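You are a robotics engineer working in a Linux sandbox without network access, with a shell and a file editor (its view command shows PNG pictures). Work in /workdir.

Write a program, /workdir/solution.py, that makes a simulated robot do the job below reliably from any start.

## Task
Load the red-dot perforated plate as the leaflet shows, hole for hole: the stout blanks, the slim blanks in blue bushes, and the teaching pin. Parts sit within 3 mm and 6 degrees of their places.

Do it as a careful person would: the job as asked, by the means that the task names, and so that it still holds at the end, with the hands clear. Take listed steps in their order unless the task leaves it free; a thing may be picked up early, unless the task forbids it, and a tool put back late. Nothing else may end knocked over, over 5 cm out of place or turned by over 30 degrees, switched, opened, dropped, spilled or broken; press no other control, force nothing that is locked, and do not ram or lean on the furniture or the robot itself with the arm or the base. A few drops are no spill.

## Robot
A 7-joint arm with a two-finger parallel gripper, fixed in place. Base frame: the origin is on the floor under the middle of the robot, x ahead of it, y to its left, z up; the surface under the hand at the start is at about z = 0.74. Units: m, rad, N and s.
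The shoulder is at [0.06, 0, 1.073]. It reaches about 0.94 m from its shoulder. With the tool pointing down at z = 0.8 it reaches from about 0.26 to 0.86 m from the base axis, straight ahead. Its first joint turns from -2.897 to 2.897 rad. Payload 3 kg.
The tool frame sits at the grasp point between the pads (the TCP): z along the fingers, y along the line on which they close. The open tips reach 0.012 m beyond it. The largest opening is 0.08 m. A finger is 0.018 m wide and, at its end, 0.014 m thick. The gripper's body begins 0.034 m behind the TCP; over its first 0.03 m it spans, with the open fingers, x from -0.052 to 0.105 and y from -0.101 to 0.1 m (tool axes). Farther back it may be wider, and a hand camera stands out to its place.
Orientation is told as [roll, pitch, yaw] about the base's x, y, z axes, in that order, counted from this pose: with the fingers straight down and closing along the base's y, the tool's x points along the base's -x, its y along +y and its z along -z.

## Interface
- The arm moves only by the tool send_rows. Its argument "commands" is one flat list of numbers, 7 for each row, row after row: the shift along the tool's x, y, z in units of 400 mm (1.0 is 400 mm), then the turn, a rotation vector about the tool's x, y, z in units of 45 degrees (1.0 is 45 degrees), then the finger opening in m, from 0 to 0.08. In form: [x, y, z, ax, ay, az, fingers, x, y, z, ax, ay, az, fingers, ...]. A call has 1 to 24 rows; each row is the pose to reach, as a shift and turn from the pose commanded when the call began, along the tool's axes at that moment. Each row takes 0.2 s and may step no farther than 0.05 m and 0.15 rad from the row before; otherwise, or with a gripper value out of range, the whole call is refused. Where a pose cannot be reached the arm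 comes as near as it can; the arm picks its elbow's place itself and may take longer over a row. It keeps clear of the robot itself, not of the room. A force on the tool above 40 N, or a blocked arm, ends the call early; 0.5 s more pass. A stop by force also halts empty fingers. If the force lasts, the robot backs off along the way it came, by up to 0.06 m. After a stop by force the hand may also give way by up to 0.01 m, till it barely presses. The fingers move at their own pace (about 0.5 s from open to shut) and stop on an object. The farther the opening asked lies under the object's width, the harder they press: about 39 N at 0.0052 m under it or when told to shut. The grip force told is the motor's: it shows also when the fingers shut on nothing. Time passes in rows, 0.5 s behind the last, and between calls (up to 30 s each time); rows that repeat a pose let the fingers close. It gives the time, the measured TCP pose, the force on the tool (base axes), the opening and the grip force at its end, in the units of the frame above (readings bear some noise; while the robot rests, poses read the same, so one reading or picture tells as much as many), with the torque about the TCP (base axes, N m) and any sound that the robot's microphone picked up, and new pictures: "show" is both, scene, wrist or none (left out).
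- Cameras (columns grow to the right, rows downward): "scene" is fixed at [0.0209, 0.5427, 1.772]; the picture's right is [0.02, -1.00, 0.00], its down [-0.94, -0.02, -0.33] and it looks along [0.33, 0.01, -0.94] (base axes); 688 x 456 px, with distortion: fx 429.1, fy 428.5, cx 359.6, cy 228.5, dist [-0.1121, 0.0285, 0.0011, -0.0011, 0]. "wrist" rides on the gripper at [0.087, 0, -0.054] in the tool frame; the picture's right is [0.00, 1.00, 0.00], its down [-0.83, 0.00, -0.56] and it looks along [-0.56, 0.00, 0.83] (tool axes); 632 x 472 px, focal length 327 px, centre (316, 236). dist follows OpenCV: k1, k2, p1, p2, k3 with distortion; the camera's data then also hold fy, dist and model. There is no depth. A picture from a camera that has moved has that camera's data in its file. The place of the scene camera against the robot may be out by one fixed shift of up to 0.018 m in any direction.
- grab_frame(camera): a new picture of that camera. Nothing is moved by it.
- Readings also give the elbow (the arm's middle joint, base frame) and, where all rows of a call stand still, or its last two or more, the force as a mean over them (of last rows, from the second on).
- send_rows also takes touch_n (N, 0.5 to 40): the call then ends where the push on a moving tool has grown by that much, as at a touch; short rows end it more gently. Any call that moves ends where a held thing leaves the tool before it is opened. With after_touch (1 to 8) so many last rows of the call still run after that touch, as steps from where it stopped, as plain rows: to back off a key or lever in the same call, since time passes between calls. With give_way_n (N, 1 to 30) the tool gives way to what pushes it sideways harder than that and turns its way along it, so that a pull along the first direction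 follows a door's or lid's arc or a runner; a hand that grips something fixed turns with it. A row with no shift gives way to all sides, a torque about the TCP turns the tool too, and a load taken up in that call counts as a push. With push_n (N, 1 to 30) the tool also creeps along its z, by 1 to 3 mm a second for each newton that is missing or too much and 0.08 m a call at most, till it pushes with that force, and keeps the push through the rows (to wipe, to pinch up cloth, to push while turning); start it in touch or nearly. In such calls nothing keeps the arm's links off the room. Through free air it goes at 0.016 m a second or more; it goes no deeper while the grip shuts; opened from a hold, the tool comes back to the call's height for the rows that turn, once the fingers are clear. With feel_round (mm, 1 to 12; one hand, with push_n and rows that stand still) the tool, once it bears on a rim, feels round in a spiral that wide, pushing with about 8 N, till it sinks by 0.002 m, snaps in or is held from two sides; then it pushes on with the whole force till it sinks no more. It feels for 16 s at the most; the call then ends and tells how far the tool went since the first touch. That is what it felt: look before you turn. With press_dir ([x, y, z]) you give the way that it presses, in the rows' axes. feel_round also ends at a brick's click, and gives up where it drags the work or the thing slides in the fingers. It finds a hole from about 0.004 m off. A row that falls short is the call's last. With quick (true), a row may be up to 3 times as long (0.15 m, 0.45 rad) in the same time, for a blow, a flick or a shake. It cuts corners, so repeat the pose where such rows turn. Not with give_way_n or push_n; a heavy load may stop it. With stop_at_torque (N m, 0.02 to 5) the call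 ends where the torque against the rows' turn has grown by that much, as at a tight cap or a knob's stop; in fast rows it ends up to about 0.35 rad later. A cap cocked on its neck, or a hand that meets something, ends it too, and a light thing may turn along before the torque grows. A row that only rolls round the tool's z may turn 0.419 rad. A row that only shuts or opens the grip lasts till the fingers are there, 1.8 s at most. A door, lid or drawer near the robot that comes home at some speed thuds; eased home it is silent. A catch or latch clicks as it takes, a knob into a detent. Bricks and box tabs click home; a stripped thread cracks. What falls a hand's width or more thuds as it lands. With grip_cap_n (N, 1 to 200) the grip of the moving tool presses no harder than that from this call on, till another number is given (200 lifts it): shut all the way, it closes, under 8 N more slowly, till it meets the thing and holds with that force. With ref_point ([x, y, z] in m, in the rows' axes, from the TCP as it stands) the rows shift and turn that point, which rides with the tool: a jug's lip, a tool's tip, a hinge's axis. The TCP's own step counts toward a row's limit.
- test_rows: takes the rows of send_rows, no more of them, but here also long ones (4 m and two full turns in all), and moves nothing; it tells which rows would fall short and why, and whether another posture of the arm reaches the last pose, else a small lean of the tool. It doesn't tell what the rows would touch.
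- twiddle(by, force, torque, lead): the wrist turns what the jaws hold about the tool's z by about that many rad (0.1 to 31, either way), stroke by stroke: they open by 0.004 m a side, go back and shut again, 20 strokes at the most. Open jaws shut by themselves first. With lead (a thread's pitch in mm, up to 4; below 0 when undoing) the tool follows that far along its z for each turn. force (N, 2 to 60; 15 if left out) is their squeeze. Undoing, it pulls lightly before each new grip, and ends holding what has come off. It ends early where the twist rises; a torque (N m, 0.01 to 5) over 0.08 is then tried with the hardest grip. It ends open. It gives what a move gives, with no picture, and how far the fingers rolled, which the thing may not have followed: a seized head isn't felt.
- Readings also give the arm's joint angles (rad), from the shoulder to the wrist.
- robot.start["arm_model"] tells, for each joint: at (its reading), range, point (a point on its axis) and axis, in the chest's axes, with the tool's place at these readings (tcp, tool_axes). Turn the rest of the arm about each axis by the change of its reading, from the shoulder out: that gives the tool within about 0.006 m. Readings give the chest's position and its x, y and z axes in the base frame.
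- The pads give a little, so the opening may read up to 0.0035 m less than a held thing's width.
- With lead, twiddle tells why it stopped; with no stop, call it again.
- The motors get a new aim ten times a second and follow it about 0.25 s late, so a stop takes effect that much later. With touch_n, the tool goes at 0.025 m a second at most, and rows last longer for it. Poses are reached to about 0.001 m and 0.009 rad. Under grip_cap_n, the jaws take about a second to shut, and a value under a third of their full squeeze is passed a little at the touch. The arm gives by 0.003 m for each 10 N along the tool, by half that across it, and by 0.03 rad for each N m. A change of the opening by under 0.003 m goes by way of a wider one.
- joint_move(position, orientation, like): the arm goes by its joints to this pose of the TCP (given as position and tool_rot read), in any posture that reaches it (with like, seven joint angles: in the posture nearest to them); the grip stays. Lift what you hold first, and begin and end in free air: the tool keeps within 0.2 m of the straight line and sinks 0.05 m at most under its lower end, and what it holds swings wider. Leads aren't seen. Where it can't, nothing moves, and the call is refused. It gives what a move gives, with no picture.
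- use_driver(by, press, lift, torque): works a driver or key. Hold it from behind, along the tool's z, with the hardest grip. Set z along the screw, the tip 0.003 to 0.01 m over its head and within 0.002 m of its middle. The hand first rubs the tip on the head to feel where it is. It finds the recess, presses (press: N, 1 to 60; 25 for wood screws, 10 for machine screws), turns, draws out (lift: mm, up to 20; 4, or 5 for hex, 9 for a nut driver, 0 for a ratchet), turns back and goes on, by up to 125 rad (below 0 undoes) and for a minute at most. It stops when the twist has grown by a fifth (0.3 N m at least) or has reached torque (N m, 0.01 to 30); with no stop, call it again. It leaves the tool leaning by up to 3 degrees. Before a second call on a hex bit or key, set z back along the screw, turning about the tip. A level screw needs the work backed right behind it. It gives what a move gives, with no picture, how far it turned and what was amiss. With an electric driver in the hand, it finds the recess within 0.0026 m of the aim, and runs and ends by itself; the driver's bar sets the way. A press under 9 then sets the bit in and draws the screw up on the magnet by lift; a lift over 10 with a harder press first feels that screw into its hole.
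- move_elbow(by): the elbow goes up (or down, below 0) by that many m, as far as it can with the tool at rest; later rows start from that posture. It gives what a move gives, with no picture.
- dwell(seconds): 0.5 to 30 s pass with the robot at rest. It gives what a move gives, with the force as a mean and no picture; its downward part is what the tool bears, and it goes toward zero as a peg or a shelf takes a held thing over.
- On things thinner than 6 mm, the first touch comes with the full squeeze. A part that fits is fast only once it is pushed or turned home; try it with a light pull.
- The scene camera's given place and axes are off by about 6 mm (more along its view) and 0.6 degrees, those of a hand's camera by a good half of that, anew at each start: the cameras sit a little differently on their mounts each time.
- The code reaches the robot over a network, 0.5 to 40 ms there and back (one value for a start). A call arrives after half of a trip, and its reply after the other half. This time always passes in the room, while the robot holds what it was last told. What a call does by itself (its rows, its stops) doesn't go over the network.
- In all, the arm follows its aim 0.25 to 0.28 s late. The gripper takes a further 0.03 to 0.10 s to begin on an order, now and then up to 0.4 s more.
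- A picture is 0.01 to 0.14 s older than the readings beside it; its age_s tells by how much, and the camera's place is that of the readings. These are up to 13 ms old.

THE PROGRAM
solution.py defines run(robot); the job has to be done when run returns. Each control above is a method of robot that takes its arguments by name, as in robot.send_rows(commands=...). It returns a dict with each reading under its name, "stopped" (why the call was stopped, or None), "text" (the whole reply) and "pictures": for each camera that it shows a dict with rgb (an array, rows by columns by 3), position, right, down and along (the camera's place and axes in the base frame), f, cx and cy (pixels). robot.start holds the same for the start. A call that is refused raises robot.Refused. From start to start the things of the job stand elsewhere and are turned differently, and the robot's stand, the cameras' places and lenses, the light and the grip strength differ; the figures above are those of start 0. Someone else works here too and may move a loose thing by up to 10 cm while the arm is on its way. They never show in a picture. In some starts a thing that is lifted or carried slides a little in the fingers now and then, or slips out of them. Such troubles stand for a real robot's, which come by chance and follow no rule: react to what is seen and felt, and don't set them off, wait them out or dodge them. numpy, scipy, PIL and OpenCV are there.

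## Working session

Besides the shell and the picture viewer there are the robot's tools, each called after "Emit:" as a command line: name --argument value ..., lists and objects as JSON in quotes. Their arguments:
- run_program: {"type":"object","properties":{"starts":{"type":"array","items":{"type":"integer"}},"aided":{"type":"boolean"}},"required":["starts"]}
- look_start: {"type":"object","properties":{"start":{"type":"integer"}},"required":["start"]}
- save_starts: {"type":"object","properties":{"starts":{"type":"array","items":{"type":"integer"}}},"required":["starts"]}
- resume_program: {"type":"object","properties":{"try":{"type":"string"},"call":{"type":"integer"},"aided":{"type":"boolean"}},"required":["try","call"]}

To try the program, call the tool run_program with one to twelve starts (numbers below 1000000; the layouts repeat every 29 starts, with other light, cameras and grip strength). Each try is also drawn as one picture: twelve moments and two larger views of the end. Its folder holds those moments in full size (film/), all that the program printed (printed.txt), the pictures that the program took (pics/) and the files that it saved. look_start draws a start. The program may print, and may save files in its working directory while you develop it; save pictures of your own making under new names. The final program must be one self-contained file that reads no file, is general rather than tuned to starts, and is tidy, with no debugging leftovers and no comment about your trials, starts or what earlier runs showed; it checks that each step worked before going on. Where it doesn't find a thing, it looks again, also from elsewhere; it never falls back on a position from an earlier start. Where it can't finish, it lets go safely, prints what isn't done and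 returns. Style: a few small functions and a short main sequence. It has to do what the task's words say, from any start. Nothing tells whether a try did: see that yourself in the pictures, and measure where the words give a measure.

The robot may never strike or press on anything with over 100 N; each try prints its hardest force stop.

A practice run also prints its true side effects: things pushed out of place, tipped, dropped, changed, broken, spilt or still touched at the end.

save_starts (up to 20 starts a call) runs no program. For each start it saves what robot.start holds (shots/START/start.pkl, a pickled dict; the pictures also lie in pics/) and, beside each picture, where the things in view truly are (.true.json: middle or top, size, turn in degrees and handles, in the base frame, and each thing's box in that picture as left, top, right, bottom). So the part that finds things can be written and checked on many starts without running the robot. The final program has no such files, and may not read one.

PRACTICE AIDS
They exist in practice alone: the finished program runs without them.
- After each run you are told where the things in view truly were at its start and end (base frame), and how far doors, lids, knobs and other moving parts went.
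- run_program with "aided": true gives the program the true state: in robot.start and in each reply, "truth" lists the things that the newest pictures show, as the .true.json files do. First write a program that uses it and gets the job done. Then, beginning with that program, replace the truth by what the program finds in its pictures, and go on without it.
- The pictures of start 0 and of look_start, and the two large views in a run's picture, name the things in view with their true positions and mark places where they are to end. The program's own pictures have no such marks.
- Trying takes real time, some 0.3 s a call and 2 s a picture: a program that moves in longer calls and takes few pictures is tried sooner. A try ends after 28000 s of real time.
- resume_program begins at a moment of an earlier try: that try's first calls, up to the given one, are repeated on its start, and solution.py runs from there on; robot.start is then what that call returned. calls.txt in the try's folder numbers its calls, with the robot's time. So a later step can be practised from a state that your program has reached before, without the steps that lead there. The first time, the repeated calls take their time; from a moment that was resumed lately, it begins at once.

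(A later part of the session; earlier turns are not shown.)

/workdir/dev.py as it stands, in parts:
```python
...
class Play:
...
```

```bash
cd /workdir && sed -n 830,1230p main.py
```

```text
            yield 6 + 20 * far + cost[best] + graze[best] + 1.5 * then, part, starts[best], ends[best], None


def best_way(scene, part, seat, direct=True):
    """Its cost, the part, the part as it is taken, both poses, and the goal."""
    cost, *way = min(ways(scene, part, seat, direct), key=lambda w: w[0], default=[np.inf])
    cost += 5 * len(scene.misses(part))
    if cost > TOUCH and part.fallen:
        cost, *way = min([(cost, *way), *shoves(scene, part)], key=lambda w: w[0])
    return cost + 50 * max(0.55 - part.score, 0), part, *way


def next_place(scene):
    """Of the step at hand, the hole on the far side from its parts, so that none passes over one that is home."""
    places = [place for place in scene.empty if place[0] == scene.empty[0][0]]
    side = sum((part.at - scene.plate.at for part in scene.loose if part.kind == places[0][0]), 0 * UP)
    return min(places, key=lambda place: side @ scene.seat(*place).at)


def plan(scene, seat):
    """The part to take next and its way. One that the steps before its own would shut in is moved aside first."""
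    distance = {part: np.linalg.norm((part.middle - scene.plate.at)[:2]) for part in scene.loose}
    best = 3 * TOUCH, None
    for part in sorted(scene.loose, key=distance.get):
        turn = [kind for kind, _ in scene.plan].index(part.kind)
        if part.kind == seat.kind and best[0] > 3:
            cost, *way = best_way(scene, part, seat)
            best = min(best, (cost - 10 * (distance[part] < 0.11), *way), key=lambda b: b[0])
        elif turn > len(scene.filled) and distance[part] < 0.22:
            later = surroundings(replace(scene, filled=scene.plan[:turn]), part)
            if least(grasps(part, later)) > TOUCH:
                cost, *way = best_way(scene, part, scene.seat(*scene.plan[turn]), direct=False)
                if cost < TOUCH:
                    return way
    if best[1] is None:
        raise Mishap(f'no {seat.kind} is in sight and within reach')
    return best[1:]


# ---------------------------------------------------------------- the arm

class Arm:
    """The robot, moved by poses in the base frame."""

    def __init__(self, robot):
        self.robot, self.reading = robot, robot.start
        self.opening, self.yaw = 0.08, robot.start['tool_rot'][2]
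        self.mount, self.gain = np.zeros(6), np.ones(3, np.float32) / LEVELS
        self.held = None  # the part in the fingers, in the tool's frame

    @property
    def tcp(self):
        return np.array(self.reading['position'])

    @property
    def axes(self):
        return Rotation.from_euler('xyz', self.reading['tool_rot']).as_matrix() @ TOOL_DOWN

    @property
    def pose(self):
        a = self.axes
        return np.r_[self.tcp, self.yaw + wrap(np.arctan2(-a[0, 1], a[1, 1]) - self.yaw), np.arctan2(a[2, 0], -a[2, 2])]

    @property
    def part(self):
        return Body(self.held.kind, self.tcp + self.axes @ self.held.at, self.axes @ self.held.axes)

    @property
    def wound_up(self):
        """Whether the elbow has wandered far to one side, where the first joint would soon be at its end."""
        return abs(self.reading['joint angles'][0] - azimuth(self.tcp)) > 1.4

    def hold(self, part):
        self.held = Body(part.kind, (part.at - self.tcp) @ self.axes, self.axes.T @ part.axes)

    def follow(self, poses, **options):
        """Goes through the poses and comes to rest; tells whether nothing stopped it."""
        for start in range(0, len(poses), 21):
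            rows = poses[np.minimum(np.arange(start, min(start + 21, len(poses)) + 2), min(start + 21, len(poses)) - 1)]
            shifts = (rows[:, :3] - self.tcp) @ self.axes / 0.4
            turns = Rotation.from_matrix(self.axes.T @ tool_axes(rows)).as_rotvec()
            commands = np.c_[shifts, turns * (abs(turns).max() > 0.007) / (np.pi / 4), np.full(len(rows), self.opening)]
            try:
                self.reading = self.robot.send_rows(commands=commands.ravel().tolist(), **options)
            except self.robot.Refused:
                return False
            self.yaw = rows[-1, 3]
            if self.held and self.reading['opening'] < 0.5 * PARTS[self.held.kind].width:
                kind, self.held = self.held.kind, None
                raise Mishap(f'the {kind} is not in the fingers')
            if self.reading['stopped'] or np.linalg.norm(self.tcp - rows[-1, :3]) > 0.012:
                return False
        return True

    def move(self, goal, step=0.03, **options):
        return self.follow(line_of(self.pose, goal, step), **options)

    def shift(self, by, step=0.03, **options):
        return self.move(self.pose + np.r_[by, 0, 0], step, **options)

    def settle(self, goal, point=np.zeros(3)):
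        """Brings the tool to the pose, exactly so at one point of its frame; tells whether it met nothing."""
        for _ in range(5):
            miss = goal[:3] + tool_axes(goal) @ point - self.tcp - self.axes @ point
            if abs(goal - self.pose)[3:].max() > 0.012:
                self.move(goal, 0.008)
            elif np.linalg.norm(miss * [1, 1, 0.5]) > 0.0006:
                self.shift(miss, 0.008)
            if self.reading['force'][2] > 5:
                return False
        return True

    def rise(self):
        return self.move(np.r_[self.tcp[:2], LOFT, self.pose[3:]])

    def unwind(self):
        """Takes the empty hand up, and there brings the arm back to its plain posture."""
        self.rise()
        az = float(azimuth(self.tcp))
        if self.tcp[2] > LOFT - 0.1:
            with suppress(self.robot.Refused):
                self.reading = self.robot.joint_move(position=polar(az, 0.55, LOFT + 0.05).tolist(),
                                                     orientation=[0, 0, az], like=[az, 0, 0, 2, 0, 1.2, 0])
                self.yaw = az

    def set_fingers(self, opening):
        self.opening = opening
        self.follow(np.tile(self.pose, (3, 1)))

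    def look(self):
        return View(self.robot.grab_frame(camera='wrist')['pictures']['wrist'], self)


def drawn_in(poses, reach):
    """The poses, moved toward the robot as far as it takes to keep the wrist within that reach."""
    for _ in range(3):
        poses[:, :2] -= unit(poses[:, :2] - SHOULDER[:2]) * (arm_line(poses)[1] - reach).clip(0)[:, None]
    return poses


def line_of(start, goal, step=0.03):
    """Poses along the straight way, but with the arm no more stretched than need be."""
    way, spans = goal - start, arm_line(np.array([start, goal]))[1]
    n = int(max(np.linalg.norm(way[:3]) / step, np.linalg.norm(way[3:]) / 0.11)) + 1
    share = np.linspace(0, 1, n + 1)[1:]
    return drawn_in(start + way * share[:, None], np.interp(share, [0, 1], spans).clip(0.69, REACH + 0.002))


def travel(arm, scene, goal):
    """Goes up and across to above the goal, no lower than it, with room under the hand for its load to slide."""
    start, across = arm.pose, line_of(arm.pose, goal, 0.01)
    load = [arm.held.place(piece[::4]) for piece in SHAPES[arm.held.kind]] if arm.held else []
    points = carried(across, np.concatenate([HAND[::3], *fingers(arm.reading['opening']), *load]))
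    line = arm_line(across)[0]
    lift = np.maximum((scene.relief(0.015)(points) + HOVER - points[..., 2]).max(1),
                      (scene.relief(0.05)(line) + 0.075 - line[..., 2]).max(1))
    z = max((across[:, 2] + lift).max(), start[2], goal[2])
    over_start, over_goal = drawn_in(np.array([np.r_[p[:2], z, p[3:]] for p in (start, goal)]), REACH)
    if not arm.follow(np.r_[line_of(start, over_start), [over_start], line_of(over_start, over_goal)]):
        raise Mishap('the way is blocked')


def raised(pose, by):
    return pose + np.r_[0, 0, by, 0, 0]


# ---------------------------------------------------------------- the job

TURNS = (0, 0, 0.7, -0.7, 1.2, 0.3, -1.1)  # for the looks round, as long as they bring no more parts home


def view_from(arm, pose):
    """A picture from the pose, or from as near to it as the arm comes."""
    if arm.wound_up or not arm.move(pose, 0.04):
        arm.unwind()
        arm.move(pose, 0.04)
    return arm.look()


def view_of(arm, point, distance, yaw, pitch, aside=0.0):
    """A picture of the point; the yaw counts from the line to the shoulder."""
    pose = np.r_[point, azimuth(point) + yaw, pitch]
    pose[:3] -= tool_axes(pose) @ (CAMERA_AT + distance * CAMERA_ALONG + [0, aside, 0])
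    return view_from(arm, drawn_in(pose[None], 0.7)[0])


def seek_plate(arm):
    """Looks along the bench until the plate shows."""
    start = azimuth(arm.tcp)
    for az in np.array([0, 0.6, -0.6, 1.2, -1.2]) + start / 2:
        plate = find_plate(view_from(arm, np.r_[polar(az, 0.47, 1.1), az, 0.1]))
        if plate.score > 0.7:
            return plate
    raise Mishap('the plate is not in sight')


def look_round(arm, scene, turn):
    """Notes what stands where. With a turn, it also looks farther afield and with the hand turned by that much."""
    plate = scene.plate or seek_plate(arm)
    views = [view_of(arm, plate.at, 0.25, *way) for way in
             ((-1.4, 0.45, 0.05), (-0.7, -0.05, -0.05), (0.8, 0.0, 0.05), (1.6, 0.45, -0.05), (2.6, 0.2, 0))]
    rings = [(0.5, 0, 0.3, np.linspace(0.6, -0.6, 4)), (0.65, 0, 0.2, np.linspace(-0.6, 0.6, 5))]
    if turn:
        rings += [(0.58, turn, 0.25, np.linspace(0.7, -0.7, 5)), (0.4, 0, 0.35, np.linspace(-0.9, 0.9, 4))]
    for radius, yaw, pitch, sweep in rings:
        views += [view_from(arm, np.r_[polar(az, radius, LOFT), az + yaw, pitch]) for az in azimuth(plate.at) + sweep]
    scene.plate = None
    scene.plate = calibrate(arm, views, plate)
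    panel = find_panel(views, scene.plate)
    scene.leaflet = replace(panel, kind='leaflet')
    if not scene.plan:
        views += [view_of(arm, panel.place(-PANEL_SCALE * RED_DOT), 0.33, yaw, 0.0) for yaw in (0.4, -0.2)]
        scene.plan = read_plan(views, panel)
    scene.first_views = scene.first_views or views
    for view in scene.first_views:
        view.remount(arm.mount)
    find_things(views, scene)


def descend(arm, pose):
    """Goes the last stretch down to the pose; tells whether the hand met nothing."""
    arm.settle(raised(pose, 0.04))
    return arm.move(raised(pose, 0.004), 0.005, touch_n=5) and arm.settle(pose)


def pick(arm, scene, part, pose):
    """Takes the part, checking from above and from close by that it is still there."""
    arm.opening, views = opening_for(part, pose[3]), []
    travel(arm, scene, raised(pose, 0.11))
    for height, care in ((0.11, {}), (0.04, {'touch_n': 8})):
        if not arm.move(raised(pose, height), 0.02, **care):
            raise Mishap(f'the hand met something above the {part.kind}')
        views.append(arm.look())
        views[-1].hide_behind(scene.fixtures)
        if len(outline(views[-1], part)[0]) > 25 and refit(part, views[-1:]).score < 0.3:
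            raise Mishap(f'the {part.kind} is no longer where it was')
        part = refit(part, views)
        pose = grasp_pose(part, pose[3], pose[4])
    if not descend(arm, pose):
        raise Mishap(f'the hand met something on its way to the {part.kind}')
    arm.set_fingers(0.0)
    if abs(arm.reading['opening'] - PARTS[part.kind].width) > 0.003:
        raise Mishap(f'the fingers did not close on the {part.kind}')
    grip, y = part.grip, arm.axes[:, 1]
    axis = unit(part.axes[:, 2] - y * (y @ part.axes[:, 2]))
    foot = part.along(grip) - y * (y @ (part.along(grip) - arm.tcp)) - grip * axis
    arm.hold(Body(part.kind, foot, np.c_[np.cross(y, axis), y, axis]))
    if not arm.shift(0.035 * UP, 0.008):
        raise Mishap(f'the {part.kind} does not come free')


def see_held(arm, view):
    """Follows the part in the fingers, where it may have slid or swung."""
    (x, y, z), axis = arm.axes.T, arm.part.axes[:, 2]
    swing = np.r_[np.cross(y, arm.part.at - arm.tcp), y]
    slack = np.c_[np.r_[x, 0, 0, 0] * 0.0005, np.r_[y, 0, 0, 0] * 0.0005, np.r_[z, 0, 0, 0] * 0.002, swing * 0.003]
    slides = [0 * UP] + [way * d for way in (-UP, z, axis, -axis) for d in np.arange(0.003, 0.028, 0.003)]
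    fits = [fit(arm.part.moved(np.r_[slide, 0, 0, 0]), [view], slack, (5, 4, 3, 3)) for slide in slides]
    arm.hold(max(fits, key=lambda part: part.score - 0.3 * np.linalg.norm(part.at - arm.part.at) ** 0.5))


def pose_for(arm, goal, yaw):
    """The tool's pose that brings the held part's foot to the goal's and gives it the goal's lean."""
    def lean(axis):
        return np.arctan2(axis[0], axis[2])

    pose = np.r_[goal.at, yaw, wrap(lean(goal.axes[:, 2] @ turned(yaw)) - lean(TOOL_DOWN @ arm.held.axes[:, 2]))]
    pose[:3] -= tool_axes(pose) @ arm.held.at
    return pose


def over(arm, seat, yaw, height):
    """The tool's pose that holds the part's foot so high over the mouth of its hole."""
    return raised(pose_for(arm, seat, yaw), seat.floor - seat.at[2] + height)


def lower_in(arm, seat, yaw, spiral):
    """Lowers the part into the hole, feeling round by so many mm if it meets the rim; tells whether it is in."""
    if arm.move(over(arm, seat, yaw, 0.005), 0.005, touch_n=6):
        arm.settle(over(arm, seat, yaw, 0.004), arm.held.at)
    home = pose_for(arm, seat, yaw)
    arm.shift((max(home[2], lowest(seat, home[4])) - arm.tcp[2]) * UP, 0.003, touch_n=8)
    if arm.part.at[2] > seat.floor - 0.009:
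        arm.follow(np.tile(arm.pose, (2, 1)), push_n=6, feel_round=spiral, press_dir=(-UP @ arm.axes).tolist())
    return arm.part.at[2] < seat.floor - 0.009


def insert(arm, scene, place, yaw):
    """Puts the held part into its hole, aiming anew if it stays out."""
    travel(arm, scene, over(arm, scene.seat(*place), yaw, HOVER))
    for spiral in (2, 2, 4, 5):
        arm.move(over(arm, scene.seat(*place), yaw, HOVER), 0.02)
        view = arm.look()
        see_held(arm, view)
        see_plate(scene, view)
        if lower_in(arm, scene.seat(*place), yaw, spiral):
            return
        arm.shift(0.015 * UP, 0.008)
    raise Mishap(f'the {place[0]} does not go into its hole')


def let_go(arm):
    """Opens the fingers just enough and draws them off upward."""
    arm.held = None
    if arm.opening == 0:
        arm.set_fingers(min(arm.reading['opening'] + GAP, 0.08))
    arm.shift(0.05 * UP, 0.012)


def set_down(arm, scene, goal, yaw):
    """Puts the held part on the bench, to be gripped anew."""
    travel(arm, scene, raised(pose_for(arm, goal, yaw), HOVER))
    see_held(arm, arm.look())
    pose = pose_for(arm, goal, yaw)
    tips_down = lowest(goal, pose[4]) + 0.0015 - pose[2]
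    arm.move(raised(pose, HOVER), 0.02)
    arm.move(raised(pose, max(tips_down, 0) + 0.006), 0.005, touch_n=3)
    arm.move(raised(pose, max(tips_down, -0.006)), 0.002, touch_n=3)
    let_go(arm)


def shove(arm, scene, start, end):
    """Pushes along the bench with shut fingers."""
    arm.opening = 0.001
    travel(arm, scene, raised(start, 0.04))
    if not (arm.move(raised(start, 0.04), 0.02, touch_n=8) and descend(arm, start) and arm.move(end, 0.005, touch_n=5)):
        raise Mishap('the hand met something while it pushed a part into the open')


def load(arm, scene, place):
    """Brings one part to its place and tells whether it is home; the plan may call for moving one aside instead."""
    seat = scene.seat(*place)
    part, way, pick_pose, place_pose, goal = plan(scene, seat)
    scene.missed.append((part, pick_pose))
    if arm.wound_up:
        arm.unwind()
    if goal is None:
        shove(arm, scene, pick_pose, place_pose)
        return False
    pick(arm, scene, way, pick_pose)
    scene.missed.pop()
    scene.loose.remove(part)
    if goal is not seat:
        set_down(arm, scene, goal, place_pose[3])
        return False
    insert(arm, scene, place, place_pose[3])
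    let_go(arm)
    view = arm.look()
    see_plate(scene, view)
    if not is_home(scene.seat(*place), [view]):
        raise Mishap(f'the {seat.kind} is not home')
    scene.filled.append(place)
    return True


def load_all(arm, scene):
    """Loads the parts in their order. After one has been moved aside it has to be found anew, which ends this."""
    while scene.empty:
        if not load(arm, scene, next_place(scene)):
            break


def get_clear(arm, scene):
    """Sets down what is still in the fingers, on the free spot or else on what is under it, and takes the hand up."""
    if arm.held:
        yaw = azimuth(scene.spot) + 1.2
        goals = [at_rest(arm.held, scene, yaw, lean) for lean in (0, np.pi / 2, -np.pi / 2)]
        try:
            set_down(arm, scene, min(goals, key=lambda g: abs(pose_for(arm, g, yaw)[4])), yaw)
        except Mishap:
            drop, arm.held = (arm.tcp[2] - scene.bench if arm.held else 0), None
            arm.shift(-drop * UP, 0.004, touch_n=3)
    let_go(arm)
    arm.rise()
    arm.opening = 0.08


def report(scene):
    for kind, hole in scene.empty:
        print(f'Not done: no {kind} is home in row {hole // 7 + 1}, column {hole % 7 + 1} from the red dot.')
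    if not scene.empty:
        print('The plate is loaded.' if scene.plan else 'Not done: the plate or its leaflet could not be read.')


def run(robot):
    arm, scene = Arm(robot), Scene()
    setbacks = most = 0
    while setbacks < len(TURNS):
        try:
            look_round(arm, scene, TURNS[setbacks])
            if not scene.empty:
                break
            load_all(arm, scene)
        except (Mishap, ValueError) as mishap:
            print(f'Looking again: {mishap}.')
        get_clear(arm, scene)
        setbacks, most = (0, len(scene.filled)) if len(scene.filled) > most else (setbacks + 1, most)
    report(scene)
```

```bash
cd /workdir && cat stub.py stress.py; echo ------; cat t30.py; echo -----; cat t31.py; echo ----; cat dev.py; ls runs | tail -30
```

```text
import sys; sys.path.insert(0,'/workdir')
import importlib,main,dev
def run(robot):
    importlib.reload(main); importlib.reload(dev); dev.run(main,robot)
"""development only: the real program, but some parts are let fall on their way"""
import sys; sys.path.insert(0,'/workdir')
import numpy as np, main as m, dev
from scipy.spatial.transform import Rotation as R
SEED=1; PROB=0.4
def run(robot):
    import importlib; importlib.reload(m); importlib.reload(dev)
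    rng=np.random.default_rng(int(abs(robot.start['position'][0]*1e4+robot.start['joint_angles'][0]*1e3 if 'joint_angles' in robot.start else robot.start['position'][0]*1e4))+SEED)
    i0=m.insert; done=set()
    def insert(arm,scene,place,yaw):
        if place in done or rng.random()>PROB: done.add(place); return i0(arm,scene,place,yaw)
        done.add(place); f0=arm.follow
        def follow(poses,**o):
            d=np.linalg.norm(poses[:,:2]-poses[0,:2],axis=1); k0=int(np.argmax(d>0.02))
            k=int(rng.integers(max(k0-1,0),len(poses))); rows=poses[:k+2]
            if k>12: f0(poses[:k-6]); rows=poses[k-6:k+2]
            sh=(rows[:,:3]-arm.tcp)@arm.axes/0.4; tu=R.from_matrix(arm.axes.T@m.tool_axes(rows)).as_rotvec()/(np.pi/4)
            op=np.zeros(len(rows)); op[-3:]=m.PARTS[place[0]].width+0.004
            arm.reading=arm.robot.send_rows(commands=np.c_[sh,tu,op].ravel().tolist()); arm.yaw=rows[-1,3]
            arm.held=None; arm.opening=op[-1]; del arm.follow
            raise m.Mishap('DROPPED %s at row %d/%d'%(place[0],k,len(poses)))
        arm.follow=follow
        i0(arm,scene,place,yaw)
    m.insert=insert
    dev.run(m,robot)
------
import numpy as np,main as m,dev,pickle,sys
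S=[]; p0=m.plan
class Got(BaseException): pass
def plan(scene,seat):
    if len(scene.filled)==6 and any(p.kind=='bush' and p.at[1]<-0.45 for p in scene.loose):
        scene.first_views=[]; pickle.dump((scene,seat),open('tmp/far.pkl','wb')); raise Got
    return p0(scene,seat)
m.plan=plan
try: m.run(dev.Play('runs/034_start92/log.pkl'))
except Got: print('got')
-----
import numpy as np,main as m,pickle
np.set_printoptions(precision=4,suppress=True)
scene,seat=pickle.load(open('tmp/far.pkl','rb')); b=[p for p in scene.loose if p.kind=='bush'][0]; az=m.azimuth(b.at)
for r in (0.88,0.89,0.895,0.9,0.903,0.905,0.907):
    b.at=m.polar(az,r,b.at[2]); c,*w=m.best_way(scene,b,seat)
    print(r,round(c,1),w[1].overhang,w[2],w[3],w[2] is not None and m.arm_line(w[2][None])[1], w[4] is seat)
----
"""development harness: logs calls, traces functions, allows replay"""
import pickle,time,sys,copy,numpy as np,cv2
np.set_printoptions(precision=4,suppress=True,linewidth=200)
class Rec:
    def __init__(s,robot,log): s._r=robot; s.start=robot.start; s.Refused=robot.Refused; s.log=log; log.append(('start',{},pack(robot.start)))
    def __getattr__(s,n):
        f=getattr(s._r,n)
        def g(**k):
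            r=f(**k); s.log.append((n,k,pack(r)))
            if r.get('stopped'): say('   stop@%d'%(len(s.log)-1),r['stopped'][:90],r.get('force'))
            return r
        return g
def pack(r):
    r=dict(r); r['pictures']={k:dict(p,rgb=cv2.imencode('.png',p['rgb'])[1]) for k,p in r.get('pictures',{}).items() if k=='wrist'}; return r
def unpack(r):
    r=dict(r); r['pictures']={k:dict(p,rgb=cv2.imdecode(p['rgb'],1)) for k,p in r['pictures'].items()}; return r
class End(BaseException): pass
class Play:
    class Refused(Exception): pass
    def __init__(s,path): s.log=pickle.load(open(path,'rb')); s.start=unpack(s.log[0][2]); s.i=0
    def __getattr__(s,n):
        def g(**k):
            s.i+=1
            if s.i>=len(s.log) or s.log[s.i][0]!=n: raise End(s.i)
            r=s.log[s.i][2]
            if r.get('stopped'): say('   stop@%d'%s.i,r['stopped'][:90],r.get('force'))
            return unpack(r)
        return g
OUT=[None]; COUNT=[lambda:0]
def say(*a): print(*a,file=OUT[0] or sys.stdout,flush=True)
def B(b): return '%s(%.4f %.4f %.4f ax %.2f %.2f %.2f s%.2f)'%(b.kind,*b.at,*b.axes[:,2],b.score)
def trace(m):
    def wrap(name,show):
        f=getattr(m,name,None)
        if f is None: return
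        def g(*a,**k):
            t=time.process_time(); pre=copy.copy(a[0].held) if hasattr(a[0],'held') else None
            r=f(*a,**k); s=show(r,pre,*a)
            if s: say('[%d %.1fs]'%(COUNT[0](),time.process_time()-t),name,s)
            return r
        setattr(m,name,g)
    wrap('calibrate',lambda r,p,arm,v,*a:'%s %s mount %s'%(B(r),np.degrees(np.arctan2(r.axes[1,0],r.axes[0,0])).round(2),arm.mount))
    wrap('find_panel',lambda r,p,*a:B(r))
    wrap('find_things',lambda r,p,v,s,*a:'seats %d empty %d spot %s\n    '%(len(s.plan),len(s.empty),s.spot)+'\n    '.join(B(b) for b in s.holders+s.loose))
    H=lambda h:'%s %.1f'%((h.at*1000).round(2),np.degrees(np.arctan2(h.axes[0,2],-h.axes[2,2])))
    wrap('pick',lambda r,p,arm,*a:'held %s open %s grip %s'%(H(arm.held),arm.reading['opening'],arm.reading['gripper_force']))
    wrap('see_held',lambda r,p,arm,*a:'%s slid %.1f best %s'%(H(arm.held),1000*np.linalg.norm(arm.held.at-p.at),np.round([last[-37].score,max(b.score for b in last[-36:])],2)))
    wrap('see_plate',lambda r,p,s,v:'%s %.2f holes %d'%(s.plate.at,np.degrees(np.arctan2(s.plate.axes[1,0],s.plate.axes[0,0])),holes[0]))
    wrap('lower_in',lambda r,p,arm,seat,*a:'%s foot-seat %s force %s'%(r,((arm.part.at-seat.at)*1000).round(2),arm.reading['force']))
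    wrap('read_plan',lambda r,p,*a:' '.join('%s%d'%(k[:2],h) for k,h in r))
    h0=m.hole_centres; holes=[0]
    def hc(*a): r=h0(*a); holes[0]=len(r); return r
    m.hole_centres=hc
    f0=m.fit; last=[]
    def fit(*a,**k): last.append(f0(*a,**k)); del last[:-50]; return last[-1]
    m.fit=fit
    wrap('is_home',lambda r,p,seat,v:'%s %s %s'%(seat.kind,r,np.round([b.score for b in last[-4:]],2)) if r or last[-4].score>0.25 or len(v)<3 else '')
    w0=m.ways; costs=[]
    def ways(*a):
        r=list(w0(*a)); costs.append(round(float(min(w[0] for w in r)),1)); return r
    m.ways=ways
    wrap('plan',lambda r,p,s,seat,*a:(' '.join(['%s%s'%(B(r[1]),' down %.3f'%r[1].reach_down if r[1].reach_down else ''),str(costs),'pick',str(r[2]),'place',str(r[3]),'seat' if r[4] is seat else 'SHOVE)' if r[4] is None else B(r[4])]),costs.clear())[0])
    u0=m.Arm.unwind
    def unwind(s): say('[%d] UNWIND'%COUNT[0](),s.reading['joint angles']); u0(s); say('   ->',s.reading['joint angles'])
    if not hasattr(m.Arm,'_u'): m.Arm._u=1; m.Arm.unwind=unwind
    i0=m.Mishap.__init__
    def init(s,*a): say('[%d] MISHAP'%COUNT[0](),*a); Exception.__init__(s,*a)
    m.Mishap.__init__=init
def run(m,robot):
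    log=[]; OUT[0]=open('trace.txt','w'); COUNT[0]=lambda:len(log)-1; trace(m)
    try: m.run(Rec(robot,log))
    finally: pickle.dump(log,open('log.pkl','wb')); OUT[0].close()
def replay(m,path):
    p=Play(path); COUNT[0]=lambda:p.i; trace(m)
    try: m.run(p)
    except End as e: say('replay ends',e)
if __name__=='__main__':
    import main; replay(main,sys.argv[1]+'/log.pkl')
034_start93
034_start94
034_start95
034_start97
035_start92
036_start6
036_start8
037_start100
037_start101
037_start103
037_start104
037_start105
037_start107
037_start109
037_start99
038_start110
038_start112
038_start113
038_start114
038_start115
038_start118
038_start121
038_start127
039_start130
039_start133
039_start136
039_start139
039_start141
039_start143
039_start147
```

```bash
cd /workdir && cat > t32.py <<'EOF'
import numpy as np,main as m,dev,pickle,sys,copy
import stress
# replay a stress run, saving each scene that plan sees
run=sys.argv[1]; S=[]; p0=m.plan
def plan(scene,seat):
    s=copy.copy(scene); s.first_views=[]; S.append(pickle.dumps((s,seat)))
    return p0(scene,seat)
import importlib
importlib.reload=lambda x:x
m.plan=plan
def drun(m_,robot):
    try: m.run(robot)
    except dev.End as e: print('end',e)
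dev.run=drun
r=dev.Play('runs/039_start%s/log.pkl'%run)
stress.run(r)
pickle.dump(S,open('tmp/scenes%s.pkl'%run,'wb')); print(len(S))
EOF
nproc; for s in 130 133 143; do (timeout 570 python t32.py $s > tmp/t32_$s.txt 2>&1 &) ; done; grep -n "MISHAP\|plan" runs/039_start133/trace.txt | cut -c1-260 | tail -24;  grep -n "MISHAP\|plan" runs/039_start143/trace.txt | cut -c1-260 | tail -24
```

```text
2
3:[34 0.0s] read_plan st36 st38 st40 bu14 bu16 bu18 bu20 sl14 sl16 sl18 sl20 pi5
19:[34 1.7s] plan stout(0.5987 0.2821 0.7460 ax -0.00 0.00 1.00 s0.71) [0.0] pick [ 0.5987  0.2821  0.832   1.1323 -0.    ] place [0.7136 0.039  0.8415 0.6097 0.    ] seat
21:[48] MISHAP DROPPED stout at row 2/12
39:[79 1.6s] plan stout(0.5992 0.2813 0.7461 ax -0.00 0.00 1.00 s0.73) [0.0] pick [ 0.5991  0.2813  0.8321  1.1308 -0.    ] place [0.7136 0.039  0.8414 0.6096 0.    ] seat
47:[104 1.9s] plan stout(0.5998 0.3259 0.7461 ax -0.00 -0.00 1.00 s0.67) [0.0] pick [ 0.5998  0.3258  0.8321  1.1931 -0.0001] place [0.7134 0.0851 0.8414 0.6795 0.    ] seat
54:[123 1.9s] plan stout(0.6007 0.3698 0.7463 ax -0.00 0.00 1.00 s0.72) [0.0] pick [0.6007 0.3698 0.8323 1.1498 0.    ] place [0.7134 0.1312 0.8414 0.7481 0.    ] seat
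61:[149 1.8s] plan bush(0.4279 0.0222 0.7402 ax 0.00 0.00 1.00 s0.83) [0.0] pick [0.4279 0.0222 0.7727 0.6102 0.    ] place [0.6432 0.1544 0.7942 0.2088 0.    ] seat
68:[169 1.8s] plan bush(0.7786 -0.1618 0.7404 ax -0.00 -0.00 1.00 s0.87) [0.8] pick [ 0.7786 -0.1618  0.7729  2.7286  0.    ] place [ 0.643   0.1079  0.7942 -0.467   0.    ] seat
70:[182] MISHAP DROPPED bush at row 14/35
88:[213 1.7s] plan bush(0.7367 -0.0865 0.7399 ax -0.00 0.00 1.00 s0.84) [1.0] pick [ 0.7384 -0.0863  0.7721  0.1229  0.3491] place [0.6422 0.1093 0.796  2.3332 0.3491] seat
95:[235 1.5s] plan bush(0.8279 -0.2246 0.7398 ax -0.00 0.00 1.00 s0.90) [0.8] pick [ 0.8264 -0.2253  0.772   0.4655 -0.3491] place [ 0.6421  0.0609  0.796   0.8562 -0.3491] seat
97:[251] MISHAP DROPPED bush at row 14/15
115:[281 4.7s] plan bush(0.5525 -0.2634 0.7401 ax -0.00 0.00 1.00 s0.87) [57.2, 0.5] pick [ 0.5525 -0.2634  0.7726  0.1589 -0.0001] place [0.6435 0.062  0.7941 0.4558 0.    ] seat
122:[303 4.2s] plan bush(0.6384 -0.0631 0.7472 ax 0.96 0.26 0.15 s0.91) [56.8] pick [ 0.6652 -0.0559  0.7562  0.2628  0.1132] place [0.4351 0.3467 0.7564 0.5236 0.111 ] bush(0.4110 0.3328 0.7473 ax 0.86 0.49 0.15 s0.91)
124:[310] MISHAP the hand met something on its way to the bush
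142:[340] MISHAP no bush is in sight and within reach
160:[370] MISHAP no bush is in sight and within reach
180:[420] MISHAP no bush is in sight and within reach
198:[468] MISHAP no bush is in sight and within reach
216:[516] MISHAP no bush is in sight and within reach
234:[564] MISHAP no bush is in sight and within reach
254:[615] MISHAP no bush is in sight and within reach
19:[34 3.0s] plan stout(0.2829 0.5895 0.7461 ax -0.00 0.00 1.00 s0.67) [0.0] pick [0.2829 0.5895 0.8321 1.7594 0.0001] place [0.5833 0.4964 0.8412 1.309  0.    ] seat
21:[43] MISHAP the stout is not in the fingers
39:[75 4.4s] plan stout(0.2562 0.6244 0.7448 ax 0.00 -0.00 1.00 s0.62) [0.1, 0.0] pick [ 0.2562  0.6244  0.8308  1.8163 -0.    ] place [0.5832 0.4966 0.84   1.3093 0.    ] seat
46:[96 4.2s] plan stout(0.2297 0.6595 0.7452 ax -0.00 0.00 1.00 s0.69) [0.1, 0.0] pick [0.2297 0.6595 0.8312 1.969  0.0001] place [0.5506 0.529  0.84   1.473  0.    ] seat
48:[110] MISHAP DROPPED stout at row 3/15
66:[141 4.3s] plan stout(0.2301 0.6598 0.7460 ax 0.00 0.00 1.00 s0.71) [0.1, 0.0] pick [0.2301 0.6598 0.832  1.9685 0.0001] place [0.5507 0.5291 0.8411 1.473  0.    ] seat
73:[167 2.5s] plan stout(0.2823 0.5894 0.7459 ax 0.00 0.00 1.00 s0.75) [0.1] pick [0.2823 0.5894 0.8319 2.7601 0.    ] place [0.5181 0.5618 0.8411 1.4367 0.    ] seat
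80:[191 2.3s] plan bush(0.3616 0.4856 0.7401 ax 0.00 0.00 1.00 s0.79) [0.0] pick [0.3616 0.4856 0.7726 1.065  0.    ] place [0.4521 0.5283 0.7939 0.9824 0.    ] seat
87:[216 2.2s] plan bush(0.5148 0.3158 0.7403 ax -0.00 0.00 1.00 s0.82) [0.5] pick [0.5148 0.3158 0.7728 1.2569 0.    ] place [0.4847 0.4959 0.7939 0.3126 0.    ] seat
89:[230] MISHAP DROPPED bush at row 7/12
107:[260 2.1s] plan bush(0.4505 0.2745 0.7400 ax -0.00 0.00 1.00 s0.81) [0.5] pick [0.4505 0.2745 0.7725 1.1628 0.    ] place [0.4847 0.4957 0.7936 0.3124 0.    ] seat
114:[280 2.4s] plan bush(0.7431 0.4299 0.7403 ax -0.00 -0.00 1.00 s0.86) [3.2, 1.3] pick [ 0.7418  0.4295  0.7727  0.3117 -0.2619] place [ 0.5168  0.4619  0.7955  1.5422 -0.2618] seat
116:[292] MISHAP DROPPED bush at row 9/15
134:[322 7.7s] plan bush(0.3864 0.2772 0.7472 ax 0.55 0.82 0.16 s0.90) [3.2, 55.0] pick [0.4033 0.3026 0.7567 0.9859 0.7164] place [ 0.5165  0.46    0.7971  1.3418 -0.6981] seat
141:[342 6.4s] plan bush(0.7376 0.3700 0.7467 ax -0.92 0.36 0.15 s0.78) [55.0] pick [ 0.7126  0.3797  0.756   2.7695 -0.0679] place [ 0.5271  0.204   0.7564  1.0472 -0.0635] bush(0.5136 0.1807 0.7473 ax 0.49 0.86 0.15 s0.78)
143:[349] MISHAP the hand met something on its way to the bush
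161:[380 6.8s] plan bush(0.7376 0.3700 0.7468 ax -0.92 0.36 0.16 s0.78) down 0.010 [54.9] pick [ 0.7213  0.3763  0.7545 -0.3696 -0.0176] place [ 0.5195  0.1941  0.7546 -0.5236 -0.0237] bush(0.5347 0.1853 0.7470 ax -0.86 0.49 0.15 s0.78)
163:[390] MISHAP the hand met something on its way to the bush
181:[420] MISHAP no bush is in sight and within reach
199:[468] MISHAP no bush is in sight and within reach
217:[516] MISHAP no bush is in sight and within reach
235:[564] MISHAP no bush is in sight and within reach
253:[612] MISHAP no bush is in sight and within reach
271:[660] MISHAP no bush is in sight and within reach
```

```bash
cd /workdir && ls runs/039_start133 runs/039_start133/film; cat fallen.py | head -60; cat pl2.py | head -40; cat lookat.py
```

```text
runs/039_start133:
calls.txt
film
film.png
log.pkl
pics
printed.txt
solution.py
trace.txt

runs/039_start133/film:
00_0s.png
01_25s.png
02_100s.png
03_133s.png
04_214s.png
05_272s.png
06_378s.png
07_485s.png
08_701s.png
09_869s.png
10_1145s.png
11_1244s.png
"""random rest positions of a dropped part in seen scenes (crude rolling model)"""
import sys,glob,pickle,numpy as np,main as m,tight
def scenes():
    out={}
    for f in sorted(glob.glob('sets/*_3?.scn')):
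        s=tight.scene(f.replace('.scn','.pkl'))
        if len(s.loose)==12 and len(s.holders)==2: out[int(f.split('start')[1].split('_')[0])%29]=f.replace('.scn','.pkl')
    return out
def sample(seed):
    rng=np.random.default_rng(seed); S=scenes(); f=S[rng.choice(sorted(S))]; s=tight.scene(f)
    k=rng.integers(12); plan=s.plan[2::-1]+s.plan[3:]; kind,hole=plan[k]; s.filled=plan[:k]
    for kk,_ in plan[:k+1]:
        src=min((p for p in s.loose if p.kind==kk),key=lambda p:np.linalg.norm(p.middle-s.plate.at)); s.loose.remove(src)
    R=s.relief(); P=m.PARTS[kind]; pts=np.concatenate([np.concatenate([a[:32:4]*(1-t)+a[-32::4]*t for t in np.linspace(0,1,12)]+[a[::4]]) for a in m.SHAPES[kind]])
    if kind in('stout','slim'): pts=np.concatenate([m.circle(8)*(P.width/2-0.0002)+h*m.UP for h in np.linspace(0,P.length,30)])
    def at(c,h):
        s2=m.replace(s,spot=np.r_[c[:2],s.bench]); return m.replace(m.at_rest(m.Body(kind,c,np.eye(3),score=0.85),s2,h,P.lean))
    def hit(c,h):
        q=at(c,h).place(pts); b=q[:,2]<R(q)-0.0005; return q[b].mean(0) if b.any() else None
    while True:
        t=rng.random()**1.5; c=src.at*(1-t)+t*s.seat(kind,hole).at+np.r_[rng.normal(0,0.05,2),0]; h=rng.uniform(0,2*np.pi)
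        if hit(c,h) is None: break
    d=np.array([-np.sin(h),np.cos(h),0])*0.001
    for _ in range(int(rng.exponential(70))):
        q=hit(c+d,h)
        if q is None: c=c+d; continue
        if rng.random()<0.6:
            c=c-d; sg=np.sign(np.cross(c-q,d)[2]) or 1
            for _ in range(int(rng.uniform(10,70))):
                c2=q+m.turned(sg*0.0175)@(c-q)
                if hit(c2,h+sg*0.0175) is not None: break
                c,h=c2,h+sg*0.0175
        c=c-d*rng.exponential(3)*(hit(c-d*8,h) is None)
        break
    part=at(c,h); s.loose.append(part); return s,part,(kind,hole)
if __name__=='__main__':
    import time
    print(sorted(scenes()))
    for seed in range(int(sys.argv[1]),int(sys.argv[2])):
        s,part,place=sample(seed); c=min((w[0] for w in m.ways(s,part,s.seat(*place),True)),default=np.inf)
        print(seed,part.kind,'r %.2f'%np.linalg.norm((part.middle-m.SHOULDER)[:2]),'%.1f'%c,flush=True)
"""planner test on scenes as seen"""
import sys,time,numpy as np,main as m,tight,dev
def simulate(sc,tag):
    out=[]; t=time.time(); n=0
    while sc.empty and n<20:
        n+=1; place=sc.empty[0]; seat=sc.seat(*place)
        try: part,way,pick,pl,goal=m.plan(sc,seat)
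        except m.Mishap as e: out.append(str(e)); sc.filled.append(place); continue
        R=m.surroundings(sc,part); c=m.crowding(pick[None],m.PARTS[part.kind].width+m.GAP,R)[0]
        if c>3.5 or goal is not seat: out.append('%s for %s r%.2f ax%.1f crowd %.1f y%.0f p%.0f %s'%(part.kind,seat.kind,np.linalg.norm((part.at-m.SHOULDER)[:2]),part.axes[2,2],c,np.degrees(pick[3]-m.azimuth(pick)),np.degrees(pick[4]),'' if goal is seat else 'REST'))
        sc.loose.remove(part)
        if goal is seat: sc.filled.append(place)
        else:
            lean=0 if goal.axes[2,2]>0.9 else m.PARTS[part.kind].lean
            sc.loose.append(m.replace(m.at_rest(part,sc,np.arctan2(goal.axes[1,2],goal.axes[0,2]),lean),score=0.9)); sc.spot=sc.spot+[0,0.06,0]
    print(tag,'%.0fs'%(time.time()-t),'; '.join(out),flush=True)
if __name__=='__main__':
    for f in sys.argv[1:]: simulate(tight.scene(f),f)
"""the best wrist picture of a point in a stretch of a log"""
import pickle,sys,numpy as np,cv2,dev
def best(path,pt,a,b,n=2):
    L=pickle.load(open(path+'/log.pkl','rb')); c=[]
    for i in range(a,min(b,len(L))):
        if L[i][0]!='grab_frame': continue
        p=L[i][2]['pictures']['wrist']; d=np.array(pt)-p['position']; q=np.array([p['right'],p['down'],p['along']])@d
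        uv=p['f']*q[:2]/q[2]+[p['cx'],p['cy']]
        if q[2]>0 and 60<uv[0]<570 and 50<uv[1]<330: c.append((np.linalg.norm(d),i,uv))
    out=[]
    for d,i,uv in sorted(c)[:n]:
        im=dev.unpack(L[i][2])['pictures']['wrist']['rgb'][...,::-1].copy(); cv2.circle(im,tuple(int(x) for x in uv),55,(0,255,255),1); out.append(im)
    return out
if __name__=='__main__':
    rows=[np.hstack(best(*eval(a))) for a in sys.argv[1:]]
    im=np.vstack(rows); cv2.imwrite('tmp/a.png',cv2.resize(im,None,fx=0.85,fy=0.85,interpolation=cv2.INTER_AREA))
```

```bash
cd /workdir && python lookat.py "'runs/039_start133',[0.652,-0.06,0.75],250,620" "'runs/039_start143',[0.725,0.375,0.75],300,660"; sleep 200; cat tmp/t32_*.txt | tail -30; ls tmp/scenes*
```

```text
Looking again: DROPPED stout at row 2/12.
   stop@101 stopped in row 12: the force on the tool changed by as much as was asked; the commanded po [0.0, 0.8, -2.2]
   stop@43 stopped in row 7: the held thing left the tool; the commanded pose is now the measured one [-0.3, 0.0, -0.4]ls: cannot access 'tmp/scenes*': No such file or directory
```

View /workdir/tmp/a.png

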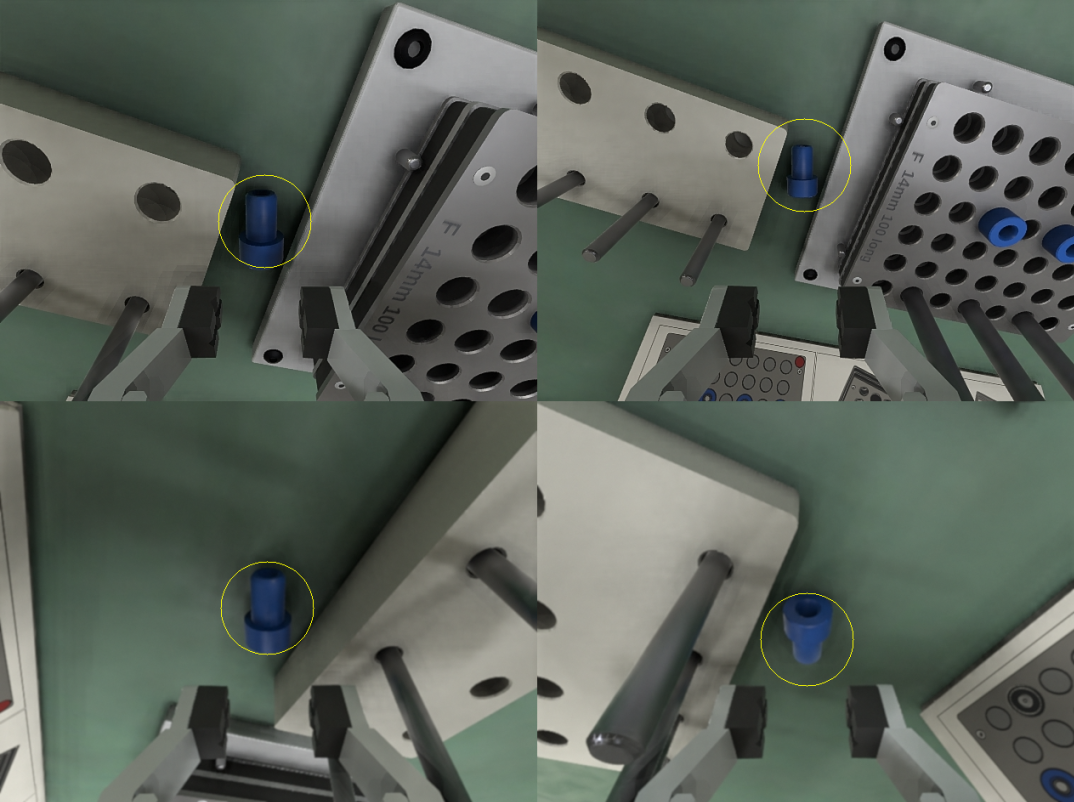

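```bash
cd /workdir && sleep 330; tail -n 3 tmp/t32_*.txt; ls tmp/scenes*; ps aux | grep t32 | head; cat tight.py
```

```text
==> tmp/t32_130.txt <==

==> tmp/t32_133.txt <==
Looking again: DROPPED bush at row 14/35.
Looking again: DROPPED bush at row 14/15.
   stop@310 stopped in row 2: the force on the tool changed by as much as was asked; the commanded pos [0.9, -0.5, 1.4]

==> tmp/t32_143.txt <==
   stop@349 stopped in row 3: the force on the tool changed by as much as was asked; the commanded pos [-0.4, -1.0, 0.5]
Looking again: the hand met something on its way to the bush.
   stop@390 stopped in row 3: the force on the tool changed by as much as was asked; the commanded pos [0.6, -0.2, 0.5]
agent    27659  0.0  0.0   7696  3264 ?        S    08:03   0:00 timeout 570 python t32.py 130
agent    27661  0.0  0.0   7696  3284 ?        S    08:03   0:00 timeout 570 python t32.py 133
agent    27664  0.0  0.0   7696  3248 ?        S    08:03   0:00 timeout 570 python t32.py 143
agent    27748  0.0  0.0   4320  2688 ?        S    08:12   0:00 grep t32
import sys,pickle,os,numpy as np,main as m,sets,dev
def scene(f):
    c=f.replace('.pkl','.scn')
    if not os.path.exists(c):
        s,V,T=sets.get(f); m.find_things(V,s); s.first_views=[]
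        D=lambda b:(b.kind,b.at,b.axes,b.floor,b.score)
        pickle.dump((D(s.plate),D(s.leaflet),[D(b) for b in s.holders],[D(b) for b in s.loose],s.filled,s.spot),open(c,'wb'))
    p,l,h,lo,fi,sp=pickle.load(open(c,'rb')); B=lambda t:m.Body(*t)
    return m.Scene(plate=B(p),leaflet=B(l),plan=sets.PLAN,filled=fi,holders=[B(t) for t in h],loose=[B(t) for t in lo],spot=sp)
if __name__=='__main__':
  for f in sys.argv[1:]:
    s=scene(f); s.loose=[b for b in s.loose if b.kind!='stout']
    for part in s.loose:
        if part.kind!='bush': continue
        res=[]
        for filled in ([],sets.PLAN[:3]):
            s.filled=filled; R={mg:s.relief(mg,without=part) for mg in (*m.MARGINS,0.05)}
            g=sorted(m.grasps(part,R).values(),key=lambda t:t[0]); res.append(g)
        if res[1][0][0]<5: continue
        print(f,dev.B(part),'now %.1f'%res[0][0][0],res[0][0][1])
        for cost,pose in res[1][:5]:
            tips=np.concatenate(m.fingers(0.029,3.5)); P=np.r_[tips,m.HAND]; pts=m.carried(pose[None],P)[0]
            gap=pts[:,2]-R[0.001](pts); bad=np.flatnonzero(gap<0.001); w=bad[gap[bad].argmin()] if len(bad) else 0
            print('   %.1f'%cost,pose,'n',len(bad),'worst %.1f'%(1000*gap[w]),'tool',P[w],'world',pts[w])ls: cannot access 'tmp/scenes*': No such file or directory
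```

```bash
cd /workdir && pkill -f t32.py; cat sets.py; grep -n "MISHAP\|plan\|find_things" runs/039_start130/trace.txt | cut -c1-230 | tail -32
```

```text
"""rounds of pictures with truth, from aided logs"""
import sys,pickle,glob,os,re,numpy as np,main as m,dev,rounds
K={'stout':'stout','slim':'slim','reducing':'bush','teaching':'pin','wide':'wide holder','narrow':'narrow holder'}
PLAN=[('stout',h) for h in (36,38,40)]+[(k,h) for k in('bush','slim') for h in (14,16,18,20)]+[('pin',5)]
def extract(path):
    L=pickle.load(open(path+'/log.pkl','rb')); name=path.rstrip('/').split('/')[-1]
    ends=[int(x) for x in re.findall(r'^\[(\d+) [\d.]+s\] calibrate',open(path+'/trace.txt').read(),re.M)]
    for end in ends:
        idx=[i for i in range(end+1) if L[i][0]=='grab_frame'][-14:]
        if end==ends[0]: idx+=[i for i in range(end+1,end+5) if L[i][0]=='grab_frame']
        shots=[]
        for i in idx:
            j=i
            while 'position' not in L[j][2]: j-=1
            shots.append(({k:v for k,v in L[j][2].items() if k not in('pictures','truth')},L[i][2]['pictures']['wrist']))
        T=[]
        for i in range(idx[-1],idx[0]-1,-1):
            for t in L[i][2].get('truth') or []:
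                if not any(t['name']==o['name'] and np.linalg.norm(np.subtract(t['centre'],o['centre']))<0.006 for o in T): T.append(t)
        pickle.dump((shots,T),open('sets/%s_%d.pkl'%(name,end),'wb'))
def get(f):
    shots,T=pickle.load(open(f,'rb')); V=[]
    for r,p in shots:
        a=rounds.A(r); V.append(m.View(dev.unpack({'pictures':{'wrist':p}})['pictures']['wrist'],a))
    s=m.Scene(plan=PLAN); c=f.replace('.pkl','.cal')
    if os.path.exists(c):
        pl,a.mount,a.gain,pn=pickle.load(open(c,'rb')); s.plate=m.Body('plate',*pl); s.leaflet=m.Body('leaflet',*pn)
        for v in V: v.remount(a.mount); v.gain=np.float32(a.gain/(64 if a.gain.max()>0.2 else 1))
    else:
        s.plate=m.calibrate(a,V,None); s.leaflet=m.replace(m.find_panel(V,s.plate),kind='leaflet')
        pickle.dump(((s.plate.at,s.plate.axes),a.mount,a.gain,(s.leaflet.at,s.leaflet.axes)),open(c,'wb'))
    first=glob.glob(f.rsplit('_',1)[0]+'_3[012].pkl')[0]
    s.first_views=V
    if first!=f:
        s.first_views=get(first)[1]
        for v in s.first_views: v.remount(a.mount)
    return s,V,T
def compare(s,T):
    out=[]; B=s.holders+s.loose+s.seated; used=set()
    for t in T:
        k=K.get(t['name'].split()[0])
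        if not k: continue
        c=np.array(t['centre']); cand=[(np.linalg.norm((b.middle-c)[:2 if 'holder' in k else 3]),i) for i,b in enumerate(B) if b.kind==k]
        d,i=min(cand,default=(1,0))
        if d<0.004:
            used.add(i)
            tilt=np.degrees(np.arccos(B[i].axes[2,2].clip(-1,1)))
            if k in m.PARTS and (t['tilt']>3 or min(abs(tilt-t['tilt']),abs(180-tilt-t['tilt']) if k not in m.INK else 99)>4 or B[i].score and B[i].score<0.6): out.append('%s ok(tilt %d/%d d%.1f s%.2f)'%(k,t['tilt'],tilt,d*1000,B[i].score))
        else: out.append('MISSING %s %s tilt %s (d%.0f)'%(k,t['centre'],t['tilt'],d*1000))
    for i,b in enumerate(B):
        if i not in used: out.append('FALSE '+dev.B(b))
    return out
if __name__=='__main__':
    import time
    if sys.argv[1]=='x':
        os.makedirs('sets',exist_ok=True)
        for p in sys.argv[2:]: extract(p)
    else:
        for f in sys.argv[1:]:
            s,V,T=get(f); t=time.process_time(); m.find_things(V,s)
            print(f[5:-4],'%.0fs'%(time.process_time()-t),'filled',len(s.filled),'; '.join(compare(s,T)),flush=True)
52:[149 65.2s] find_things seats 12 empty 11 spot [0.0507 0.4993 0.7399]
66:[149 4.4s] plan stout(0.3635 0.7729 0.7463 ax 0.00 0.00 1.00 s0.81) [3.5, 0.9] pick [ 0.363   0.7713  0.832   1.2466 -0.3489] place [ 0.5486  0.5288  0.8406  0.1735 -0.3491] seat
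73:[173 3.3s] plan stout(0.2451 0.4296 0.7478 ax -0.50 0.87 -0.00 s0.80) [3.4] pick [0.2033 0.5028 0.7564 2.0901 0.699 ] place [ 0.5139  0.5615  0.8391  0.037  -0.8727] seat
80:[197 2.3s] plan bush(0.4398 0.2898 0.7399 ax -0.00 0.00 1.00 s0.84) [0.0] pick [0.4398 0.2898 0.7724 1.2017 0.0001] place [0.4519 0.5282 0.7937 0.9825 0.    ] seat
87:[218 2.5s] plan bush(0.5747 0.2540 0.7402 ax -0.00 0.00 1.00 s0.84) [0.5] pick [ 0.5747  0.254   0.7727  1.1083 -0.    ] place [0.4843 0.4959 0.7937 0.713  0.    ] seat
94:[241 2.6s] plan bush(0.6273 0.1521 0.7399 ax -0.00 0.00 1.00 s0.84) [3.5, 0.5] pick [0.6273 0.1521 0.7724 0.912  0.    ] place [0.517  0.4634 0.7937 1.3423 0.    ] seat
101:[265 1.1s] plan bush(0.8040 0.4578 0.7403 ax -0.00 -0.00 1.00 s0.85) [3.1] pick [0.8018 0.4567 0.7722 3.6016 0.5236] place [ 0.5512  0.429   0.7966 -0.7283  0.5236] seat
108:[291 1.2s] plan slim(0.6537 0.3961 0.7460 ax -0.00 -0.00 1.00 s0.62) [0.0] pick [ 0.6537  0.3961  0.812   1.4383 -0.0001] place [0.452  0.5284 0.8209 1.1826 0.    ] seat
115:[312 1.1s] plan slim(0.6850 0.3653 0.7451 ax -0.00 0.00 1.00 s0.60) [0.0] pick [0.6849 0.3653 0.8111 1.4789 0.    ] place [0.484  0.4957 0.8209 0.9132 0.    ] seat
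122:[343 1.0s] plan slim(0.7162 0.3343 0.7457 ax -0.00 0.00 1.00 s0.61) [0.0] pick [0.7162 0.3343 0.8117 1.4212 0.    ] place [0.5167 0.4632 0.8209 1.3425 0.    ] seat
124:[354] MISHAP DROPPED slim at row 8/11
136:[384 65.4s] find_things seats 12 empty 3 spot [0.2205 0.4734 0.74  ]
143:[384 3.3s] plan slim(0.7476 0.3035 0.7459 ax -0.00 0.00 1.00 s0.59) [51.9, 0.0] pick [ 0.7476  0.3035  0.8119  1.0657 -0.    ] place [0.5495 0.4307 0.821  1.2715 0.    ] seat
150:[406 4.6s] plan slim(-0.0106 0.8423 0.7431 ax -0.69 -0.73 0.01 s0.60) [53.8, 3.8] pick [-0.0549  0.7954  0.7564  3.9561  0.7716] place [ 0.5146  0.4604  0.8195  0.9425 -0.7854] seat
151:[421] MISHAP the fingers did not close on the slim
164:[453 53.2s] find_things seats 12 empty 2 spot [0.2204 0.4737 0.74  ]
169:[453 3.8s] plan slim(0.6180 0.4067 0.7435 ax -0.70 -0.72 0.01 s0.70) [53.3] pick [ 0.5736  0.3608  0.7565  0.8014 -0.5968] place [0.2191 0.4776 0.8039 1.8944 0.9599] slim(0.2204 0.4737 0.7400 ax 0.00 0.00 1.00 s0.70)
171:[459] MISHAP the hand met something on its way to the slim
184:[489 57.0s] find_things seats 12 empty 2 spot [0.2204 0.4737 0.7401]
189:[489] MISHAP no slim is in sight and within reach
202:[537 88.0s] find_things seats 12 empty 2 spot [0.2204 0.4737 0.7398]
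208:[537 7.2s] plan slim(0.6176 0.4065 0.7445 ax -0.70 -0.72 0.01 s0.70) [55.0, 54.7, inf] pick [ 0.5746  0.362   0.7547  0.8019 -0.1668] place [ 0.2015  0.4627  0.7547  0.5236 -0.1745] slim(0.2551 0.4937 0.7437 ax -0.87 -0.50 0.0
210:[545] MISHAP the hand met something on its way to the slim
223:[593 90.7s] find_things seats 12 empty 2 spot [0.2204 0.4736 0.7398]
229:[593 6.2s] plan slim(0.5740 0.5242 0.7552 ax -0.70 0.71 0.01 s0.60) [60.7, 57.8] pick [0.5286 0.57   0.7681 2.3522 0.7801] place [ 0.5148  0.4603  0.8193  0.9422 -0.7854] seat
231:[597] MISHAP the hand met something above the slim
244:[646 54.2s] find_things seats 12 empty 2 spot [0.2204 0.4739 0.7399]
249:[646] MISHAP no slim is in sight and within reach
262:[694 124.8s] find_things seats 12 empty 2 spot [0.2204 0.4737 0.7396]
268:[694] MISHAP no slim is in sight and within reach
281:[742 59.1s] find_things seats 12 empty 2 spot [0.2205 0.4737 0.74  ]
287:[742] MISHAP no slim is in sight and within reach
```

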